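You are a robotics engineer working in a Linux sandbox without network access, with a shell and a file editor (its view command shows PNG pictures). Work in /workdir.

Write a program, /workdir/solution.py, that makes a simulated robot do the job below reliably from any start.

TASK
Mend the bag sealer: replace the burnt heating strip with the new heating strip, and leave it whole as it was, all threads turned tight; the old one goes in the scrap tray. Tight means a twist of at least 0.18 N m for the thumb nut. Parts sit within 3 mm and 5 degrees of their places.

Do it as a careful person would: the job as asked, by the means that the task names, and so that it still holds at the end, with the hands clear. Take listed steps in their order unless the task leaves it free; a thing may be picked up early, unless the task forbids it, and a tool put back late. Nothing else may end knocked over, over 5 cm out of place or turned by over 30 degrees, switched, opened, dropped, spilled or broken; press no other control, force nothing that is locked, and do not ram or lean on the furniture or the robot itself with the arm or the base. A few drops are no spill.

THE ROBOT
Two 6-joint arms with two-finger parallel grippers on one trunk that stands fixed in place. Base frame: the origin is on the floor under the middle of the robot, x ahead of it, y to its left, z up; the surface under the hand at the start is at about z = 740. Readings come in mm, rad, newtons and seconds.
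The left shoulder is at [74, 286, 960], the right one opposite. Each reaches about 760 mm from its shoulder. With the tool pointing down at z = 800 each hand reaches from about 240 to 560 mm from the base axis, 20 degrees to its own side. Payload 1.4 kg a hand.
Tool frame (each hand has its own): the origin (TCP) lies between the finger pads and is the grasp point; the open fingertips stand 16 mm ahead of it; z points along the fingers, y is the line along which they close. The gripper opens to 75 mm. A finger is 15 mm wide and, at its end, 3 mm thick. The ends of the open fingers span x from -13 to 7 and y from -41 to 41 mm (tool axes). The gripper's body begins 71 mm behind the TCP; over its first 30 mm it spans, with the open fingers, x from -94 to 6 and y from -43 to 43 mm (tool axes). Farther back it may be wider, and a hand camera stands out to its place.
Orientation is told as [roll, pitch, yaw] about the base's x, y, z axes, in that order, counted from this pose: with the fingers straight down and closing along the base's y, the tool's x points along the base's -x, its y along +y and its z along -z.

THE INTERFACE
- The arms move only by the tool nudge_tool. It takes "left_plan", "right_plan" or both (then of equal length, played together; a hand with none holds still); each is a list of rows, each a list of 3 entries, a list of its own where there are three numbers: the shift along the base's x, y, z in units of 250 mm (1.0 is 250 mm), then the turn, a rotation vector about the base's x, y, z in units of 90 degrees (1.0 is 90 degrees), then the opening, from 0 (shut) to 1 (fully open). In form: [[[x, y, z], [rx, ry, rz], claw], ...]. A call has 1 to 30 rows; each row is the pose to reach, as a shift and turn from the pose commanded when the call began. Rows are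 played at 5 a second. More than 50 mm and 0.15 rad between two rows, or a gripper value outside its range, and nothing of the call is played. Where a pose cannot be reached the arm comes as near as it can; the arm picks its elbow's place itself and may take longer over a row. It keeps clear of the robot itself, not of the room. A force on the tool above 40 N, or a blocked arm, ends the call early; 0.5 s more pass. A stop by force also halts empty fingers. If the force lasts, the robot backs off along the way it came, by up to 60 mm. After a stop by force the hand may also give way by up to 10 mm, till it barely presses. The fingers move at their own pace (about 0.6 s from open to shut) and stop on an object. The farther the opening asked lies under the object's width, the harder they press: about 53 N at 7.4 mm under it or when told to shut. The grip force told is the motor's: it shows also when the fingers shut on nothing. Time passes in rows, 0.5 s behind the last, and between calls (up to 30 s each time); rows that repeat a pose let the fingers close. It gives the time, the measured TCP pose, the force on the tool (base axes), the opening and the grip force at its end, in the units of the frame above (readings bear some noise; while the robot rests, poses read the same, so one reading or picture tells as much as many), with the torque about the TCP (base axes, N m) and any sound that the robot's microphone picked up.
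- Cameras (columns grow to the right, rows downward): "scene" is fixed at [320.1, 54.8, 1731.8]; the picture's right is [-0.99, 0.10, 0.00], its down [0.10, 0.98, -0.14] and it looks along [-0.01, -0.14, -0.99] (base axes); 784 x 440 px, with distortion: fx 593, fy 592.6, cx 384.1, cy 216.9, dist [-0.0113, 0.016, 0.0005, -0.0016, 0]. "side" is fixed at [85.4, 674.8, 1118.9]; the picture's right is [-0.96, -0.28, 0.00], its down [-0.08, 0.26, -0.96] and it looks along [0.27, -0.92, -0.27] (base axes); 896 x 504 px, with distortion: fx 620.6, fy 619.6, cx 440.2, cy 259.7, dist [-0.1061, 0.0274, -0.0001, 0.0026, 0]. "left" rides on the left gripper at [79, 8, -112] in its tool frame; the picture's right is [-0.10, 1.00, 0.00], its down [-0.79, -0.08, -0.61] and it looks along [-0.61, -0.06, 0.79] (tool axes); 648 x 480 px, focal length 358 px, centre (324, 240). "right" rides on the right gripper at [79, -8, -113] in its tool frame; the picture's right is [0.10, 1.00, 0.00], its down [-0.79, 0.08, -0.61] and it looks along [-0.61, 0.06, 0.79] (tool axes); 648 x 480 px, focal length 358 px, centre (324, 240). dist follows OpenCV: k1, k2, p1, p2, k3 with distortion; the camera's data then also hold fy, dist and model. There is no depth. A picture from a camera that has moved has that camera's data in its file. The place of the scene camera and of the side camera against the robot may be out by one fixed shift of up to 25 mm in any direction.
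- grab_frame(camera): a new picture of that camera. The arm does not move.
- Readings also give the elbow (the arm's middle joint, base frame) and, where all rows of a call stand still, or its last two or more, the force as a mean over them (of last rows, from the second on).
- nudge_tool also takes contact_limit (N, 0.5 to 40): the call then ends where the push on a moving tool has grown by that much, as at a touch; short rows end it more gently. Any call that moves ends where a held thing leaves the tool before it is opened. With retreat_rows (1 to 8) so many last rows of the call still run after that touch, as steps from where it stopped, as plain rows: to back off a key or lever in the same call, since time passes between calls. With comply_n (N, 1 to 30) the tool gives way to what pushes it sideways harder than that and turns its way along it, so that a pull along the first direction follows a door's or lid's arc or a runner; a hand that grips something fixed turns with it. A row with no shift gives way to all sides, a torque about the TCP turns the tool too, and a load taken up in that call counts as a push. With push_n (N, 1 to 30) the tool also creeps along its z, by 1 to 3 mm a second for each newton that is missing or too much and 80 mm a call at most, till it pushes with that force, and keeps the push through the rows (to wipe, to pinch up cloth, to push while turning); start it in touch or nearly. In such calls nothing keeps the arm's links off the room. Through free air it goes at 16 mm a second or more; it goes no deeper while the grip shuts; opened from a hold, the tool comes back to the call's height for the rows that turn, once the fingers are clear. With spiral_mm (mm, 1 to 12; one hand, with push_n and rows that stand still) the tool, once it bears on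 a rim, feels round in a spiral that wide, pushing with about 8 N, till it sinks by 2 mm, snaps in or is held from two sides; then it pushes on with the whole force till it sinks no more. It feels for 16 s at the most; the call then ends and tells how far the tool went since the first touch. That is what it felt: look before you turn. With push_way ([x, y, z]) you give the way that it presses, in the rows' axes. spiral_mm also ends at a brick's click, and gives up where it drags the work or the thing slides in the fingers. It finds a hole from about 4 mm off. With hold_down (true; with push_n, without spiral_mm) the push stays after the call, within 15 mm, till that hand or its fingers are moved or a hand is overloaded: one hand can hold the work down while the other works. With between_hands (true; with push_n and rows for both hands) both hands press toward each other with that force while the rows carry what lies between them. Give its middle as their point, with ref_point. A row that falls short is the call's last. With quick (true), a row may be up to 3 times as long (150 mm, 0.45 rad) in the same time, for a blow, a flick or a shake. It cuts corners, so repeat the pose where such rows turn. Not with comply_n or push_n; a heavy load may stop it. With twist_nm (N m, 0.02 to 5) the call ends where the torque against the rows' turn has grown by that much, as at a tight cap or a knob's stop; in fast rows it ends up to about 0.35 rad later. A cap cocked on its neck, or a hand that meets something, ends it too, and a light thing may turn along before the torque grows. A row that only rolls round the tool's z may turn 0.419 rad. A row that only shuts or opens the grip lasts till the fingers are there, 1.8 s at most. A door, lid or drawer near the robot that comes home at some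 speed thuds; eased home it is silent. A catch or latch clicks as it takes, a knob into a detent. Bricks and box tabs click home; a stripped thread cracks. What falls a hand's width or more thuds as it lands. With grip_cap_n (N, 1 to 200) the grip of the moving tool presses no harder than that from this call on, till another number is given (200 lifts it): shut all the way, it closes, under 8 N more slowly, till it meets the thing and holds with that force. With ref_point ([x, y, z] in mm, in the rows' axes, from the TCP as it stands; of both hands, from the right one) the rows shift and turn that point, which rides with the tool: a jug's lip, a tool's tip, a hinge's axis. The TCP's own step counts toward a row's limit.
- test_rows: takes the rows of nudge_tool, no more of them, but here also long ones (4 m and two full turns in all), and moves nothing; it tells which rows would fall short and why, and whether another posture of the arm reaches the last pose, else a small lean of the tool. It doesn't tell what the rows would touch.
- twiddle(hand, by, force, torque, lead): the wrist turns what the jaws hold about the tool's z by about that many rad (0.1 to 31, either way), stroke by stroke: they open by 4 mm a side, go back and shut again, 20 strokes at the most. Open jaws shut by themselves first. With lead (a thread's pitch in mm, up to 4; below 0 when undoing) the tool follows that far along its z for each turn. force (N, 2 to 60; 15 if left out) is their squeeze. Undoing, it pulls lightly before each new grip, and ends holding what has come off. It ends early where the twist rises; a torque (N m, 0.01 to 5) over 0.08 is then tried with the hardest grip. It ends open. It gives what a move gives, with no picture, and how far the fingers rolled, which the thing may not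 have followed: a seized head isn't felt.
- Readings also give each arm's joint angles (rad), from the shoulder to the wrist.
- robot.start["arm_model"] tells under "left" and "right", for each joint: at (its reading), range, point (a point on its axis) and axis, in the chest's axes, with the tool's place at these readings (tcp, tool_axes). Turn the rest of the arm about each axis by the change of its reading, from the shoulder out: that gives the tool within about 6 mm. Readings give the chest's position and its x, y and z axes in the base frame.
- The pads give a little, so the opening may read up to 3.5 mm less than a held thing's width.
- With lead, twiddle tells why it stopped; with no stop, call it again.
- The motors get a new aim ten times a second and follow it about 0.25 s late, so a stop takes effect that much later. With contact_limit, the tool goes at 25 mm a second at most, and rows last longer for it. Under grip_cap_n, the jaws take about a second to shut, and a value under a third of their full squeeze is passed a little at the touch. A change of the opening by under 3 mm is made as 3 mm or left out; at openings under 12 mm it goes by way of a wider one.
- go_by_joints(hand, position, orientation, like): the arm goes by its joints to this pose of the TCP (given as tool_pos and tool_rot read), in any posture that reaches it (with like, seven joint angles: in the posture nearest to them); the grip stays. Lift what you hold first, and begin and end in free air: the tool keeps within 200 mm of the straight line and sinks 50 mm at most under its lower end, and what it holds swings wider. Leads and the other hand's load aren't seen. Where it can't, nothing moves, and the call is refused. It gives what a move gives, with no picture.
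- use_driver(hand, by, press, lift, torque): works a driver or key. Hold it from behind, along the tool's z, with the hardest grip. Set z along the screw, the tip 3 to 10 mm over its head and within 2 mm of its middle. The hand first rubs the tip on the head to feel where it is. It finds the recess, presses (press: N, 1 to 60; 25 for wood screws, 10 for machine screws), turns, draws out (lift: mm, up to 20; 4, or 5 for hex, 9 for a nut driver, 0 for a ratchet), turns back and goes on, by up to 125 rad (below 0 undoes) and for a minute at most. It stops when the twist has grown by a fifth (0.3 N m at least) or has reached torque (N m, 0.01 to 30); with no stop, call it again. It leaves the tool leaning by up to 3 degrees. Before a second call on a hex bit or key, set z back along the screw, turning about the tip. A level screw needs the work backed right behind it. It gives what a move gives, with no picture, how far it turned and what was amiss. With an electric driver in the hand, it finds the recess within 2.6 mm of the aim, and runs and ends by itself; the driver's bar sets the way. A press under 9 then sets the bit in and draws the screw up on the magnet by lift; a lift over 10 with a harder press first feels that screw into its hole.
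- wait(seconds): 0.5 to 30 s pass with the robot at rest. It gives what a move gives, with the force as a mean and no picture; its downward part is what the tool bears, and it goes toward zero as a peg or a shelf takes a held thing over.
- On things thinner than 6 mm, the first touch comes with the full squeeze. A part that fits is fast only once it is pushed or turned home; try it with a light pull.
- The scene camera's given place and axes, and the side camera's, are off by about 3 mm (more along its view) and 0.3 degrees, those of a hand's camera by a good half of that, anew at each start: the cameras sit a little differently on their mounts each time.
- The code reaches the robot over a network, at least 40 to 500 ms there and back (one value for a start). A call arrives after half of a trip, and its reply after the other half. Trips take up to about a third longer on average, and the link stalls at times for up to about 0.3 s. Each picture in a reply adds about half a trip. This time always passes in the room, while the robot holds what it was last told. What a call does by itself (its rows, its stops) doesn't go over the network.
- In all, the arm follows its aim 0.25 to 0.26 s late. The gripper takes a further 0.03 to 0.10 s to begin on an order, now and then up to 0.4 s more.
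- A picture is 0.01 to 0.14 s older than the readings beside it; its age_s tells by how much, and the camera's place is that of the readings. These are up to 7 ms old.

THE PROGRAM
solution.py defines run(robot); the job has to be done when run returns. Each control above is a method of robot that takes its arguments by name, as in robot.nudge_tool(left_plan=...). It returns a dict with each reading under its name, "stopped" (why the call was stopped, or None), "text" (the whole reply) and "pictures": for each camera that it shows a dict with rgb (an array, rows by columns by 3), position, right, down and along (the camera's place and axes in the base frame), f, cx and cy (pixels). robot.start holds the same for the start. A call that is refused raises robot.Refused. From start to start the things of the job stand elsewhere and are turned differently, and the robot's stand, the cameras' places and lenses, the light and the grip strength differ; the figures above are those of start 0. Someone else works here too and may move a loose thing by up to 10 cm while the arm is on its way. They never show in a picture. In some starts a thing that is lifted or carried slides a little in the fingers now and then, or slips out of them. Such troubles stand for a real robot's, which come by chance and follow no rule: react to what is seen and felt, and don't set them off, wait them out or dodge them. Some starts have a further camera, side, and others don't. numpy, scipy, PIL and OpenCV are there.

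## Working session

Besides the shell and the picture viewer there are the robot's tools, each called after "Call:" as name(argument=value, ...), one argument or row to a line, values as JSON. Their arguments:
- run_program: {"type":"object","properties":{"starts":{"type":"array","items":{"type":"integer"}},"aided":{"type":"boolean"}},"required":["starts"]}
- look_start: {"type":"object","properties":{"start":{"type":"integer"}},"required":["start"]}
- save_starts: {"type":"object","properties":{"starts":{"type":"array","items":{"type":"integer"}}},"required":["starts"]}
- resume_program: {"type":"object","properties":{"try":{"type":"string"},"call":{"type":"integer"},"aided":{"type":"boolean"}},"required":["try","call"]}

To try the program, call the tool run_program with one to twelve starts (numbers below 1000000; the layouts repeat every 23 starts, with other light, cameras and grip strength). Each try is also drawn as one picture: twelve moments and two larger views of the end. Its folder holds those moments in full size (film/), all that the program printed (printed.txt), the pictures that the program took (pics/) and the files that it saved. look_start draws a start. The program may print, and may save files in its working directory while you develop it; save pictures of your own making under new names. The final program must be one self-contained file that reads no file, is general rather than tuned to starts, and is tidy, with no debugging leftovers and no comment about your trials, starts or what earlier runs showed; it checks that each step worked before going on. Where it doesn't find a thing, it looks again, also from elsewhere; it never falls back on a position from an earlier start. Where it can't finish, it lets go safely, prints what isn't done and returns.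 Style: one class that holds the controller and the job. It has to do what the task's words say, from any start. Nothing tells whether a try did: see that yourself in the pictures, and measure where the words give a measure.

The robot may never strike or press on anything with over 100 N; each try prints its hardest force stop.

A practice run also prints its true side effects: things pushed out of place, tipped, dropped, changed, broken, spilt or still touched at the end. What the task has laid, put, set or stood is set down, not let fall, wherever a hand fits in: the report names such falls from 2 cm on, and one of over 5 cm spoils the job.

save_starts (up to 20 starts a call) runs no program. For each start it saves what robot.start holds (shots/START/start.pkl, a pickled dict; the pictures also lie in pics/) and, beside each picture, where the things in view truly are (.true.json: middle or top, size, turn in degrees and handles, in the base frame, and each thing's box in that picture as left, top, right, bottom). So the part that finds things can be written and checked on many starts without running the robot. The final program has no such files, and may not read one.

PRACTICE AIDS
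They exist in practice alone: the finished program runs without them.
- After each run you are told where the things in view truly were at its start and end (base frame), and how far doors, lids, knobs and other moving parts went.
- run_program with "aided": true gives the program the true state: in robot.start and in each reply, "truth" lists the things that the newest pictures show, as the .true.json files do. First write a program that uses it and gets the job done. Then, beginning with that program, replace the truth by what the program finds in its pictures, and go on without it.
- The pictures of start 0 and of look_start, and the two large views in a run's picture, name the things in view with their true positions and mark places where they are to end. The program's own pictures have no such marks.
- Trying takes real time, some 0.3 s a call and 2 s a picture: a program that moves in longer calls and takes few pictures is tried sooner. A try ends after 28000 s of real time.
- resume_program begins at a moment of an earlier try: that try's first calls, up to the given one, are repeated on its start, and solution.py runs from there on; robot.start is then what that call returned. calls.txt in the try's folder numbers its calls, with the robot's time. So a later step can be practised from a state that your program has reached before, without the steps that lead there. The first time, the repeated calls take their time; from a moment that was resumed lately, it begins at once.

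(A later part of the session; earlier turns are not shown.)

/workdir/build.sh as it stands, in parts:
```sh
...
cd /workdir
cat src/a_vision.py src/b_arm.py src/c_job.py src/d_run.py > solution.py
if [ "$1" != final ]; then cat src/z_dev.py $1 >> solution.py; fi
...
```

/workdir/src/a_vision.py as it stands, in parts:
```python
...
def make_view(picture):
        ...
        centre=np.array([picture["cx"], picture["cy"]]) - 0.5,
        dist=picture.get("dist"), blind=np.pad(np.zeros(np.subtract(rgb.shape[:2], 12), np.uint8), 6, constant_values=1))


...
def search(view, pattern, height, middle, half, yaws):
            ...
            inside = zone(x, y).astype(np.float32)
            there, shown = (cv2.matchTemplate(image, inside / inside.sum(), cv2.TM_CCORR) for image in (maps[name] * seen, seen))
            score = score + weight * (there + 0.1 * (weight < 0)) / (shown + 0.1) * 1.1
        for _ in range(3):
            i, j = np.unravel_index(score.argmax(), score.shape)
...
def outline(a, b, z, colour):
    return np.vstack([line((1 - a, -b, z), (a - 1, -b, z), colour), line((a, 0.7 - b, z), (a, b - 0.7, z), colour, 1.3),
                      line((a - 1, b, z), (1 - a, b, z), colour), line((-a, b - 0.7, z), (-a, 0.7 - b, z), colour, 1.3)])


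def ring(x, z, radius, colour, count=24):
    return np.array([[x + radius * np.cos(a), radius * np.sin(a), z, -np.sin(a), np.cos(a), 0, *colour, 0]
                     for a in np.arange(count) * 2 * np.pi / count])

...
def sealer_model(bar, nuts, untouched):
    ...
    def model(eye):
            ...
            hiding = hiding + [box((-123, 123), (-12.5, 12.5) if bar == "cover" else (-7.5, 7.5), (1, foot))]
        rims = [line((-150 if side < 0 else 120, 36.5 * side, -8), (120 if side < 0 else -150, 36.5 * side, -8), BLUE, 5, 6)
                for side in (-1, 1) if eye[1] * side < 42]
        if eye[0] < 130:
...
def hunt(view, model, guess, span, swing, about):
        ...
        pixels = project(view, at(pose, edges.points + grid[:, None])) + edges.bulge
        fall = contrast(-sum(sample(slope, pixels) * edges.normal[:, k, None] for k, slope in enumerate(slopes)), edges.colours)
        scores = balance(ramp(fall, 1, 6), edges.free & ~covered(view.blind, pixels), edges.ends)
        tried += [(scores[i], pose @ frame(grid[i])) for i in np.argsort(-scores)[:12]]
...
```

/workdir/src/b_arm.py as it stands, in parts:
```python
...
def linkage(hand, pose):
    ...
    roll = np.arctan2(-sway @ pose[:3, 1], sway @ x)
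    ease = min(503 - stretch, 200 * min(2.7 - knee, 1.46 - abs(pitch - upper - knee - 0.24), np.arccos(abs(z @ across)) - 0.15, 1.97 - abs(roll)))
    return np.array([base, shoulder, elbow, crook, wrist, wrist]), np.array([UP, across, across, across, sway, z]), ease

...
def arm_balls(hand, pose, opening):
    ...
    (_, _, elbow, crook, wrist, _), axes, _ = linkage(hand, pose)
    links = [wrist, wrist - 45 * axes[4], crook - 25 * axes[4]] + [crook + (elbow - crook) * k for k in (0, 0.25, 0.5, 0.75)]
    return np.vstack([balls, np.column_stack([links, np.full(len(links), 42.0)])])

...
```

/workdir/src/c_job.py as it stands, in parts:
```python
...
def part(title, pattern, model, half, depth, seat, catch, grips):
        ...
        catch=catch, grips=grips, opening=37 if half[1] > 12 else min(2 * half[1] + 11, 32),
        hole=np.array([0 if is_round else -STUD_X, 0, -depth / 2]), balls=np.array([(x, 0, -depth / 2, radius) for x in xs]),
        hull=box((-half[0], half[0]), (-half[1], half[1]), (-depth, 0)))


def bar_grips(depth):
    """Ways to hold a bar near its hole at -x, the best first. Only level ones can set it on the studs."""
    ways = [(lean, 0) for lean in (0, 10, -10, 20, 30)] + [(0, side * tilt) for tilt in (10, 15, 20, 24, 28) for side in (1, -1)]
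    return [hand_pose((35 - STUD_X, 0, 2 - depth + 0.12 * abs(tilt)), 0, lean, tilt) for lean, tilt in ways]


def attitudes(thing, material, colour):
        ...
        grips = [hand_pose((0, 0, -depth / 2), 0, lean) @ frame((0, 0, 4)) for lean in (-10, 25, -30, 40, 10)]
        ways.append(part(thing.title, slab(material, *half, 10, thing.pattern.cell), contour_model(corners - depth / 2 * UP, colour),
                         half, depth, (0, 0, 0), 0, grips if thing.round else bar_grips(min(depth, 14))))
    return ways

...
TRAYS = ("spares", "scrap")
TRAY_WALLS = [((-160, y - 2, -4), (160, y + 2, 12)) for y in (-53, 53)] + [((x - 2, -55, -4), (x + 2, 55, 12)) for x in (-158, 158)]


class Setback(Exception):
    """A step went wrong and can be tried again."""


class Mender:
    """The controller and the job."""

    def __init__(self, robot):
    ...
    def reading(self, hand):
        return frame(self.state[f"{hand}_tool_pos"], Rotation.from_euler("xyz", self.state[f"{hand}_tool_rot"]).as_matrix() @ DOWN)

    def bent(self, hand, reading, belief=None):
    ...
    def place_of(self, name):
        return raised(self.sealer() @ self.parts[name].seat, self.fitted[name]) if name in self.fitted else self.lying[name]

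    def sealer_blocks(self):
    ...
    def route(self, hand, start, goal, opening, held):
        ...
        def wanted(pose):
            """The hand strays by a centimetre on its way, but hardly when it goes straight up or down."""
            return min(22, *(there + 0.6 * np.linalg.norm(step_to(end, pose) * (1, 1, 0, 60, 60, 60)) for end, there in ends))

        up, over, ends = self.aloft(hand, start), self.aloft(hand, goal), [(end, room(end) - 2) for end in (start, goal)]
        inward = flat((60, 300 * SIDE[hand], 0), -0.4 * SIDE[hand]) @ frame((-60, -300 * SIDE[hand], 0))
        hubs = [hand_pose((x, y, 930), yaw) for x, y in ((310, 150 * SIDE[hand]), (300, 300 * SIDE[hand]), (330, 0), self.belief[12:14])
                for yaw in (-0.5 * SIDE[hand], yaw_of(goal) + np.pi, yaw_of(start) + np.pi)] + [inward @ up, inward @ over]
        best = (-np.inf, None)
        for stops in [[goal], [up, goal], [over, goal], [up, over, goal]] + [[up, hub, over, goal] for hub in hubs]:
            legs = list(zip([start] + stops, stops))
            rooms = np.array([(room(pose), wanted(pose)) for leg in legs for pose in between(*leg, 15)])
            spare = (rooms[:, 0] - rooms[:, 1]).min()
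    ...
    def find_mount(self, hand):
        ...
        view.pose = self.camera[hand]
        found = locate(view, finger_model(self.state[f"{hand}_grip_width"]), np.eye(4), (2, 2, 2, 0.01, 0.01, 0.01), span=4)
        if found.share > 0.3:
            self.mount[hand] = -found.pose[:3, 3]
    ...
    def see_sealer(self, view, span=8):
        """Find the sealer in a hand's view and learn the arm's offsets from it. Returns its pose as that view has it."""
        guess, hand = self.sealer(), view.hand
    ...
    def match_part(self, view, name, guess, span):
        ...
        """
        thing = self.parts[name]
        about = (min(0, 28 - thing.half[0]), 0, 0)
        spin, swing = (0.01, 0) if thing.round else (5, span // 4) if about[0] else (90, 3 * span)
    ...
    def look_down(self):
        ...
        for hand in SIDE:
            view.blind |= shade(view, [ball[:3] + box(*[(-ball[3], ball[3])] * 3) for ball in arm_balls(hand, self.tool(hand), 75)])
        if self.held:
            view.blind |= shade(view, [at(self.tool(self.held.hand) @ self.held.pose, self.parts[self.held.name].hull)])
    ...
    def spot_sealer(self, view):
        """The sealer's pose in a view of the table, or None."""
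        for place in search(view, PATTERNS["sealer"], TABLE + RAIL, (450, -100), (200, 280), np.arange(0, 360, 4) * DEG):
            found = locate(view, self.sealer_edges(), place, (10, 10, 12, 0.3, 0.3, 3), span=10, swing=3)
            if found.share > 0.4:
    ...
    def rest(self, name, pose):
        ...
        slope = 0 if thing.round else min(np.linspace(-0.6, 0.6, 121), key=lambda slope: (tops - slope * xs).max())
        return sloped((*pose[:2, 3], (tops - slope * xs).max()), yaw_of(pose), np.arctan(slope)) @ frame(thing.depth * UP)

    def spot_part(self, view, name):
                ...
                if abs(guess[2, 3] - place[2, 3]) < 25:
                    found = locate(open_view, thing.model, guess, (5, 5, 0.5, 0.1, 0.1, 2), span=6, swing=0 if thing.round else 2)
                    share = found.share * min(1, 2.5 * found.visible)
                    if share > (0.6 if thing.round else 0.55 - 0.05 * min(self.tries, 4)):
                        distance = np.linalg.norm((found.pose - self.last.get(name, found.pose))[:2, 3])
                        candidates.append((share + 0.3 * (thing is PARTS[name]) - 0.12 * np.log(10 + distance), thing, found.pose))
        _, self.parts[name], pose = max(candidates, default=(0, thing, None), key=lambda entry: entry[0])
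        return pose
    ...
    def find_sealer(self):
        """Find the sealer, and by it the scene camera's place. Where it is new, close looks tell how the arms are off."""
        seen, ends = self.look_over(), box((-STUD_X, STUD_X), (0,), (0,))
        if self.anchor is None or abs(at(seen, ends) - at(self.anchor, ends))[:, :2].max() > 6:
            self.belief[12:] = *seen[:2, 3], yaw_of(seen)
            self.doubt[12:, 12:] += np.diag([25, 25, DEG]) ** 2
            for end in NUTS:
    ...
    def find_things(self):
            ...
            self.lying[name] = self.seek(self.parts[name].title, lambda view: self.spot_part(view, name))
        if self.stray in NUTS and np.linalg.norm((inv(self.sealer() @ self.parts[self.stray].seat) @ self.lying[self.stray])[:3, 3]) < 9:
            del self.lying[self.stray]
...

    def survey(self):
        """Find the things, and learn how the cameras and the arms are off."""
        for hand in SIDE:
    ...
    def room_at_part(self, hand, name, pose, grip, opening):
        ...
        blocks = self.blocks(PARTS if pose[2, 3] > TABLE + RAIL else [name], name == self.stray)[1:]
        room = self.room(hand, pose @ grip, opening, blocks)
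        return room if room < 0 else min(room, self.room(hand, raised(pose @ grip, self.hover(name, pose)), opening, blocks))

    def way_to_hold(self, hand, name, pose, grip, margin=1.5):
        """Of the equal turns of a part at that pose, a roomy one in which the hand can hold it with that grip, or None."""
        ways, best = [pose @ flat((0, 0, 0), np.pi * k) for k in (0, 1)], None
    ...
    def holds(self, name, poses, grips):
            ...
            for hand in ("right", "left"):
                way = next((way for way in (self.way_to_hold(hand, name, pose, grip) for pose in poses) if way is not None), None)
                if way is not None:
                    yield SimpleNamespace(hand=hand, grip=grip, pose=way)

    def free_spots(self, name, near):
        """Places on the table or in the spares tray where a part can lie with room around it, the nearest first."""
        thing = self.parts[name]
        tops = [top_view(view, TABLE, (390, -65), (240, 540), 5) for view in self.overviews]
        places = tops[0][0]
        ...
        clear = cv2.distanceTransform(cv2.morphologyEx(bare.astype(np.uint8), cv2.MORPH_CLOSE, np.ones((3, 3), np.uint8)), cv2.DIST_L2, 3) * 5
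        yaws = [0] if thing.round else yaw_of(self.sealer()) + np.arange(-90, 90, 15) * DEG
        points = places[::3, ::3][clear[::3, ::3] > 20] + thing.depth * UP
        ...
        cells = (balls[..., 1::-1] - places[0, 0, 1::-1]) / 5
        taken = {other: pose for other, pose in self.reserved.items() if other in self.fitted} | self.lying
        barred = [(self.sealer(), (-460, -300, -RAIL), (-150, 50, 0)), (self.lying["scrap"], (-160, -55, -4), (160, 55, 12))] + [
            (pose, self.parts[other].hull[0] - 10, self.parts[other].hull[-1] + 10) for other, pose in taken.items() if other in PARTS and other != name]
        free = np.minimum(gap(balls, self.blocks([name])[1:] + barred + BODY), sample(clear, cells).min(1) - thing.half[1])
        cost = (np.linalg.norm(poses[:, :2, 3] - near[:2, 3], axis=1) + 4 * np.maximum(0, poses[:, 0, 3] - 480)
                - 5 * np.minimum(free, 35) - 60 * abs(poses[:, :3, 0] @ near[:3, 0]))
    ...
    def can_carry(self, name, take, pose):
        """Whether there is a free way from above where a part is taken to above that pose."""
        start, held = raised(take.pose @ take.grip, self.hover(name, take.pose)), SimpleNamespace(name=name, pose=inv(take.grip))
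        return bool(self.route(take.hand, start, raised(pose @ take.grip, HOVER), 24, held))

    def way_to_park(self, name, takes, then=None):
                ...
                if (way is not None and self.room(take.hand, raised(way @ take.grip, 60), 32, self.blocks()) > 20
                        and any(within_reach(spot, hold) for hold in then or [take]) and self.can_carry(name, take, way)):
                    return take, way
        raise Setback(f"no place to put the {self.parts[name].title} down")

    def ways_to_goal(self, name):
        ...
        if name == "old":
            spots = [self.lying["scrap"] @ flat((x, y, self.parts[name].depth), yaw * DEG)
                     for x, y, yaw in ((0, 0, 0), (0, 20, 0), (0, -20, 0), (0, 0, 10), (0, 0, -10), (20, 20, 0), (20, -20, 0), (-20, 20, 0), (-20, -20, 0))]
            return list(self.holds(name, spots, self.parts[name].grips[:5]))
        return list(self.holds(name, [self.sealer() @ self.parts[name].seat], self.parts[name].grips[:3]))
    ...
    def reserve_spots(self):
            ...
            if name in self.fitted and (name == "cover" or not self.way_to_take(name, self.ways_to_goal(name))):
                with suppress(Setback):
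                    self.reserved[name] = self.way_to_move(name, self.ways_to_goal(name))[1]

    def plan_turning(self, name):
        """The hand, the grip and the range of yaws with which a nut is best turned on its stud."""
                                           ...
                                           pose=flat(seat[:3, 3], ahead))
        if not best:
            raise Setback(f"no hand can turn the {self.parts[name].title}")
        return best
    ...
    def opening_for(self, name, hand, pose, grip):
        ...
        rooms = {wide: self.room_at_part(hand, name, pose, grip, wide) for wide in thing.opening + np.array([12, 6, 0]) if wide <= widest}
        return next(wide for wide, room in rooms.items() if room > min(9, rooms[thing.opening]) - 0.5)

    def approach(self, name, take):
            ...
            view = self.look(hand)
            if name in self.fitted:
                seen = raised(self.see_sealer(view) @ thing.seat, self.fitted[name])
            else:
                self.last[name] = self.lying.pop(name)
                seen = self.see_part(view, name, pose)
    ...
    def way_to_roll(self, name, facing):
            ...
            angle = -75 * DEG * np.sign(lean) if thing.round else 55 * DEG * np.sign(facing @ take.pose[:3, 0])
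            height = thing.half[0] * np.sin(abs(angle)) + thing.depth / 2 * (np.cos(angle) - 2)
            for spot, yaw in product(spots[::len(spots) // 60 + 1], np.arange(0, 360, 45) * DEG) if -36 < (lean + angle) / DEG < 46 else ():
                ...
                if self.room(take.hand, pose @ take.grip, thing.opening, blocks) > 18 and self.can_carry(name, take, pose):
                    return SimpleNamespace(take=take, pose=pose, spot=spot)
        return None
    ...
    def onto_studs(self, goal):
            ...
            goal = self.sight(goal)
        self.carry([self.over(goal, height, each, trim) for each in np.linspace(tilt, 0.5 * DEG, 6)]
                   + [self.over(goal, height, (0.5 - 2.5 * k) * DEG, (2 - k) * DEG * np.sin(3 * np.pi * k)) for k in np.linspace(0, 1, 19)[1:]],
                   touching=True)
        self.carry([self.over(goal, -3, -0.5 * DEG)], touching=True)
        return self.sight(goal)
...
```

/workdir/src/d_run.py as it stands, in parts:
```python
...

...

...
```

```bash
cd /workdir && cat > tidy1.py <<'EOF'
from ed import F
(F('a_vision.py')
.rep('''        dist=picture.get("dist"), blind=np.pad(np.zeros(np.subtract(rgb.shape[:2], 12), np.uint8), 6, constant_values=1))''',
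     '''        dist=picture.get("dist"),
        blind=np.pad(np.zeros(np.subtract(rgb.shape[:2], 12), np.uint8), 6, constant_values=1))''')
.rep('''            there, shown = (cv2.matchTemplate(image, inside / inside.sum(), cv2.TM_CCORR) for image in (maps[name] * seen, seen))
''','''            there, shown = (cv2.matchTemplate(image, inside / inside.sum(), cv2.TM_CCORR)
                            for image in (maps[name] * seen, seen))
''')
.cut('''    return np.vstack([line((1 - a, -b, z)''','''

def ring(''','''    return np.vstack([line((1 - a, -b, z), (a - 1, -b, z), colour),
                      line((a, 0.7 - b, z), (a, b - 0.7, z), colour, 1.3),
                      line((a - 1, b, z), (1 - a, b, z), colour),
                      line((-a, b - 0.7, z), (-a, 0.7 - b, z), colour, 1.3)])
''')
.rep('''        rims = [line((-150 if side < 0 else 120, 36.5 * side, -8), (120 if side < 0 else -150, 36.5 * side, -8), BLUE, 5, 6)
''','''        rims = [line(*[(120, 36.5 * side, -8), (-150, 36.5 * side, -8)][::side], BLUE, 5, 6)
''')
.rep('''        fall = contrast(-sum(sample(slope, pixels) * edges.normal[:, k, None] for k, slope in enumerate(slopes)), edges.colours)
        scores = balance(ramp(fall, 1, 6), edges.free''','''        drop = -sum(sample(slope, pixels) * edges.normal[:, k, None] for k, slope in enumerate(slopes))
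        scores = balance(ramp(contrast(drop, edges.colours), 1, 6), edges.free''')
.save())

(F('b_arm.py')
.cut('''    ease = min(503 - stretch''','''    return np.array([base''','''    angles = 2.7 - knee, 1.46 - abs(pitch - upper - knee - 0.24), np.arccos(abs(z @ across)) - 0.15, 1.97 - abs(roll)
    ease = min(503 - stretch, 200 * min(angles))
''')
.rep('''    links = [wrist, wrist - 45 * axes[4], crook - 25 * axes[4]] + [crook + (elbow - crook) * k for k in (0, 0.25, 0.5, 0.75)]
''','''    links = [wrist, wrist - 45 * axes[4], crook - 25 * axes[4], *np.linspace(crook, elbow, 4, endpoint=False)]
''').save())

(F('c_job.py')
.rep('''        hole=np.array([0 if is_round else -STUD_X, 0, -depth / 2]), balls=np.array([(x, 0, -depth / 2, radius) for x in xs]),
''','''        hole=np.array([0 if is_round else -STUD_X, 0, -depth / 2]),
        balls=np.array([(x, 0, -depth / 2, radius) for x in xs]),
''')
.rep('''    ways = [(lean, 0) for lean in (0, 10, -10, 20, 30)] + [(0, side * tilt) for tilt in (10, 15, 20, 24, 28) for side in (1, -1)]
''','''    ways = [(lean, 0) for lean in (0, 10, -10, 20, 30)]
    ways += [(0, side * tilt) for tilt in (10, 15, 20, 24, 28) for side in (1, -1)]
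''')
.cut('''        ways.append(part(thing.title''','''    return ways''','''        pattern, model = slab(material, *half, 10, thing.pattern.cell), contour_model(corners - depth / 2 * UP, colour)
        ways.append(part(thing.title, pattern, model, half, depth, (0, 0, 0), 0,
                         grips if thing.round else bar_grips(min(depth, 14))))
''')
.rep('''TRAY_WALLS = [((-160, y - 2, -4), (160, y + 2, 12)) for y in (-53, 53)] + [((x - 2, -55, -4), (x + 2, 55, 12)) for x in (-158, 158)]
''','''TRAY_WALLS = ([((-160, y - 2, -4), (160, y + 2, 12)) for y in (-53, 53)]
              + [((x - 2, -55, -4), (x + 2, 55, 12)) for x in (-158, 158)])
SCRAP_SPOTS = ((0, 0, 0), (0, 20, 0), (0, -20, 0), (0, 0, 10), (0, 0, -10),    # x, y and degrees in the tray
               (20, 20, 0), (20, -20, 0), (-20, 20, 0), (-20, -20, 0))
''')
.rep('''        return frame(self.state[f"{hand}_tool_pos"], Rotation.from_euler("xyz", self.state[f"{hand}_tool_rot"]).as_matrix() @ DOWN)
''','''        axes = Rotation.from_euler("xyz", self.state[f"{hand}_tool_rot"]).as_matrix() @ DOWN
        return frame(self.state[f"{hand}_tool_pos"], axes)
''')
.rep('''        return raised(self.sealer() @ self.parts[name].seat, self.fitted[name]) if name in self.fitted else self.lying[name]
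''','''        if name in self.fitted:
            return raised(self.sealer() @ self.parts[name].seat, self.fitted[name])
        return self.lying[name]
''')
.cut('''            return min(22, *(there''','''        best = (-np.inf, None)''','''            return min(22, *(there + 0.6 * np.linalg.norm(step_to(end, pose) * (1, 1, 0, 60, 60, 60))
                             for end, there in ends))

        side, ends = SIDE[hand], [(end, room(end) - 2) for end in (start, goal)]
        up, over = self.aloft(hand, start), self.aloft(hand, goal)
        inward = flat((60, 300 * side, 0), -0.4 * side) @ frame((-60, -300 * side, 0))
        hubs = [hand_pose((x, y, 930), yaw)
                for x, y in ((310, 150 * side), (300, 300 * side), (330, 0), self.belief[12:14])
                for yaw in (-0.5 * side, yaw_of(goal) + np.pi, yaw_of(start) + np.pi)] + [inward @ up, inward @ over]
''')
.rep('''        found = locate(view, finger_model(self.state[f"{hand}_grip_width"]), np.eye(4), (2, 2, 2, 0.01, 0.01, 0.01), span=4)
''','''        model = finger_model(self.state[f"{hand}_grip_width"])
        found = locate(view, model, np.eye(4), (2, 2, 2, 0.01, 0.01, 0.01), span=4)
''')
.rep('''"""Find the sealer in a hand's view and learn the arm's offsets from it. Returns its pose as that view has it."""''',
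     '''"""Find the sealer in a hand's view and learn the arm's offsets from it. Returns its pose in that view."""''')
.rep('''            view.blind |= shade(view, [ball[:3] + box(*[(-ball[3], ball[3])] * 3) for ball in arm_balls(hand, self.tool(hand), 75)])
''','''            balls = arm_balls(hand, self.tool(hand), 75)
            view.blind |= shade(view, [ball[:3] + box(*[(-ball[3], ball[3])] * 3) for ball in balls])
''')
.rep('''        for place in search(view, PATTERNS["sealer"], TABLE + RAIL, (450, -100), (200, 280), np.arange(0, 360, 4) * DEG):
''','''        yaws = np.arange(0, 360, 4) * DEG
        for place in search(view, PATTERNS["sealer"], TABLE + RAIL, (450, -100), (200, 280), yaws):
''')
.rep('''        return sloped((*pose[:2, 3], (tops - slope * xs).max()), yaw_of(pose), np.arctan(slope)) @ frame(thing.depth * UP)
''','''        foot = *pose[:2, 3], (tops - slope * xs).max()
        return sloped(foot, yaw_of(pose), np.arctan(slope)) @ frame(thing.depth * UP)
''')
.rep('''                    found = locate(open_view, thing.model, guess, (5, 5, 0.5, 0.1, 0.1, 2), span=6, swing=0 if thing.round else 2)
''','''                    found = locate(open_view, thing.model, guess, (5, 5, 0.5, 0.1, 0.1, 2),
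                                   span=6, swing=0 if thing.round else 2)
''')
.rep('''                        candidates.append((share + 0.3 * (thing is PARTS[name]) - 0.12 * np.log(10 + distance), thing, found.pose))
''','''                        score = share + 0.3 * (thing is PARTS[name]) - 0.12 * np.log(10 + distance)
                        candidates.append((score, thing, found.pose))
''')
.rep('''        """Find the sealer, and by it the scene camera's place. Where it is new, close looks tell how the arms are off."""
''','''        """Find the sealer, and by it the scene camera's place.

        At first, and after it has moved, close looks at both its ends tell how the arms are off.
        """
''')
.cut('''        if self.stray in NUTS and np.linalg.norm(''','''
    def survey''','''        if self.stray in NUTS:    # it may have fallen back onto its stud
            seat = self.sealer() @ self.parts[self.stray].seat
            if np.linalg.norm((self.lying[self.stray] - seat)[:3, 3]) < 9:
                del self.lying[self.stray]
                self.fitted[self.stray], self.stray = THREAD, None
''')
.rep('''        room = self.room(hand, pose @ grip, opening, blocks)
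        return room if room < 0 else min(room, self.room(hand, raised(pose @ grip, self.hover(name, pose)), opening, blocks))
''','''        room, above = self.room(hand, pose @ grip, opening, blocks), raised(pose @ grip, self.hover(name, pose))
        return room if room < 0 else min(room, self.room(hand, above, opening, blocks))
''')
.rep('''"""Of the equal turns of a part at that pose, a roomy one in which the hand can hold it with that grip, or None."""''',
     '''"""Of the equal turns of a part at a pose, a roomy one in which the hand can hold it by that grip, or None."""''')
.rep('''                way = next((way for way in (self.way_to_hold(hand, name, pose, grip) for pose in poses) if way is not None), None)
''','''                ways = (self.way_to_hold(hand, name, pose, grip) for pose in poses)
                way = next((way for way in ways if way is not None), None)
''')
.cut('''        tops = [top_view(view, TABLE, (390, -65)''','''        yaws = [0] if thing.round else yaw_of(self.sealer())''','''        places, clear = self.bare_table()
''')
.rep('''    def free_spots(self, name, near):''','''    def bare_table(self):
        """A grid of places on the table, and how far the table or the spares tray is seen to be bare around each."""
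        tops = [top_view(view, TABLE, (390, -65), (240, 540), 5) for view in self.overviews]
        places = tops[0][0]
        bare = np.any([(maps["table"] + maps["green"] > 0.5) & seen for _, maps, seen in tops], axis=0)
        bare = (bare & (places[..., 0] < 565)).astype(np.uint8)
        bare = cv2.morphologyEx(bare, cv2.MORPH_CLOSE, np.ones((3, 3), np.uint8))
        return places, cv2.distanceTransform(bare, cv2.DIST_L2, 3) * 5

    def barred_to(self, name):
        """Blocks in which a part mustn't be put down: around the other things, under the lever and in the scrap tray."""
        taken = {other: pose for other, pose in self.reserved.items() if other in self.fitted} | self.lying
        return self.blocks([name])[1:] + BODY + [
            (self.sealer(), (-460, -300, -RAIL), (-150, 50, 0)), (self.lying["scrap"], (-160, -55, -4), (160, 55, 12)),
            *[(pose, self.parts[other].hull[0] - 10, self.parts[other].hull[-1] + 10)
              for other, pose in taken.items() if other in PARTS and other != name]]

    def free_spots(self, name, near):''')
.cut('''        taken = {other: pose for other, pose in self.reserved.items() if other in self.fitted} | self.lying
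        barred''','''        cost = (np.linalg''','''        free = np.minimum(gap(balls, self.barred_to(name)), sample(clear, cells).min(1) - thing.half[1])
''')
.rep('''        start, held = raised(take.pose @ take.grip, self.hover(name, take.pose)), SimpleNamespace(name=name, pose=inv(take.grip))
''','''        start = raised(take.pose @ take.grip, self.hover(name, take.pose))
        held = SimpleNamespace(name=name, pose=inv(take.grip))
''')
.rep('''                        and any(within_reach(spot, hold) for hold in then or [take]) and self.can_carry(name, take, way)):
''','''                        and any(within_reach(spot, hold) for hold in then or [take])
                        and self.can_carry(name, take, way)):
''')
.cut('''            spots = [self.lying["scrap"] @ flat(''','''            return list(self.holds(name, spots''','''            spots = [self.lying["scrap"] @ flat((x, y, self.parts[name].depth), yaw * DEG) for x, y, yaw in SCRAP_SPOTS]
''')
.cut('''    def plan_turning(self, name):''','''        if not best:
            raise Setback(f"no hand can turn''','''    def turning_range(self, hand, grip, seat, ahead):
        """The lowest and the highest yaw to which a hand can turn a nut at that seat, or None if it can't get there."""
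        blocks = self.blocks(PARTS)

        def fits(yaw, heights):
            tool = flat(seat[:3, 3], yaw) @ grip
            return all(self.room(hand, raised(tool, height), 37, blocks) > 6 for height in heights)

        def limit(side):
            yaws = ahead + side * 5 * DEG * np.arange(17)
            return next((yaw for yaw, beyond in zip(yaws, yaws[1:]) if not fits(beyond, (2, 10 + 5 * side))), yaws[-1])

        return (limit(-1), limit(1)) if fits(ahead, (0, HOVER + THREAD)) else None

    def plan_turning(self, name):
        """The hand, the grip and the range of yaws with which a nut is best turned on its stud."""
        seat, best = self.sealer() @ self.parts[name].seat, None
        for hand in SIDE:
            x, y = seat[:2, 3] - (60, 300 * SIDE[hand])
            ahead = np.arctan2(y, x)
            for rank, grip in enumerate(NUT_GRIPS):
                low, high = self.turning_range(hand, grip, seat, ahead) or (ahead, ahead)
                score = min(high - low, 2.4) - 0.1 * rank - 0.05 * np.hypot(x, y) / 100
                if high - low > 0.6 and (not best or score > best.score):
                    spare = max(0, high - low - 2.4) / 2
                    best = SimpleNamespace(hand=hand, grip=grip, low=low + spare, high=high - spare, score=score,
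                                           pose=flat(seat[:3, 3], ahead))
''')
.cut('''        thing = self.parts[name]
        widest = thing.opening if''','''        return next(wide for wide''','''        thing, on_rail = self.parts[name], pose[2, 3] > TABLE + RAIL and name not in NUTS
        widest = thing.opening if is_tilted(pose @ grip) else 32 if on_rail else 75
        rooms = {wide: self.room_at_part(hand, name, pose, grip, wide)
                 for wide in thing.opening + np.array([12, 6, 0]) if wide <= widest}
''')
.cut('''            height = thing.half[0] * np.sin(abs(angle))''','''                    return SimpleNamespace(take=take, pose=pose, spot=spot)''','''            if not -36 < (lean + angle) / DEG < 46:
                continue
            height = thing.half[0] * np.sin(abs(angle)) + thing.depth / 2 * (np.cos(angle) - 2)
            for spot, yaw in product(spots[::len(spots) // 60 + 1], np.arange(0, 360, 45) * DEG):
                pose = sloped(spot[:3, 3] + height * UP, yaw, angle) @ frame(thing.depth / 2 * UP)
                if (self.room(take.hand, pose @ take.grip, thing.opening, blocks) > 18
                        and self.can_carry(name, take, pose)):
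''')
.cut('''        self.carry([self.over(goal, height, each, trim) for each''','''        self.carry([self.over(goal, -3''','''        lowering = [self.over(goal, height, each, trim) for each in np.linspace(tilt, 0.5 * DEG, 6)]
        feeling = [self.over(goal, height, (0.5 - 2.5 * k) * DEG, (2 - k) * DEG * np.sin(3 * np.pi * k))
                   for k in np.linspace(0, 1, 19)[1:]]
        self.carry(lowering + feeling, touching=True)
''')
.cut('''        found = max((locate(view, thing.model, seat @ hinged''','''        if found.share < 0.55 or not self.is_seated''','''        guesses = [seat @ hinged(thing.hole, tilt, 0) for tilt in (0, thing.catch / 2 / STUD_X)]
        found = max((locate(view, thing.model, guess, (1, 1, 1, 0.5, 2, 3), thing.hole, 2, 4) for guess in guesses),
                    key=lambda found: found.share)
''').save())

(F('d_run.py')
.cut('''        return "old" in self.lying and np.all(''','''
    def steps_left''','''        if "old" not in self.lying:
            return False
        corners = at(inv(self.lying["scrap"]) @ self.lying["old"], PARTS["old"].hull)
        return np.all(abs(corners[:, :2]) < (162, 57))
''')
.rep('''        return steps + [(f"screw the {name} nut on", partial(self.screw_on, name)) for name in NUTS if name not in self.tight]
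''','''        return steps + [(f"screw the {name} nut on", partial(self.screw_on, name))
                        for name in NUTS if name not in self.tight]
''').save())
EOF
python3 tidy1.py && ./build.sh && awk 'length>120{print FILENAME":"FNR": "$0}' src/a_vision.py src/b_arm.py src/c_job.py src/d_run.py; bash fakeall.sh > /tmp/fake_after.txt 2>&1; diff <(sed 's/cpu[0-9]*//' /tmp/fake_before.txt) <(sed 's/cpu[0-9]*//' /tmp/fake_after.txt) && echo same
```

```text
src/a_vision.py:375:         scores = balance(ramp(contrast(drop, edges.colours), 1, 6), edges.free & ~covered(view.blind, pixels), edges.ends)
src/c_job.py:593:         """Blocks in which a part mustn't be put down: around the other things, under the lever and in the scrap tray."""
same
```

```bash
cd /workdir && cat > tidy2.py <<'EOF'
from ed import F
(F('a_vision.py')
.rep('''        scores = balance(ramp(contrast(drop, edges.colours), 1, 6), edges.free & ~covered(view.blind, pixels), edges.ends)
''','''        shown = edges.free & ~covered(view.blind, pixels)
        scores = balance(ramp(contrast(drop, edges.colours), 1, 6), shown, edges.ends)
''').save())
(F('c_job.py')
.rep('''"""Blocks in which a part mustn't be put down: around the other things, under the lever and in the scrap tray."""''',
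     '''"""Blocks in which a part isn't put down: around the other things, beyond the hinge and in the scrap tray."""''')
.rep('''    """A step went wrong and can be tried again."""

''','''    """A step went wrong and can be tried again."""


TROUBLES = Setback, ValueError, cv2.error    # the last two come of a picture that gives nothing to work on

''').save())
(F('d_run.py')
.rep('''            except Setback as setback:''','''            except TROUBLES as setback:''')
.rep('''            with suppress(Setback):
                action()''','''            with suppress(*TROUBLES):
                action()''').save())
EOF
python3 tidy2.py && ./build.sh && grep -n -A8 "^class Setback" solution.py
```

```text
600:class Setback(Exception):
601-    """A step went wrong and can be tried again."""
602-
603-
604-TROUBLES = Setback, ValueError, cv2.error    # the last two come of a picture that gives nothing to work on
605-
606-
607-class Mender:
608-    """The controller and the job."""
```

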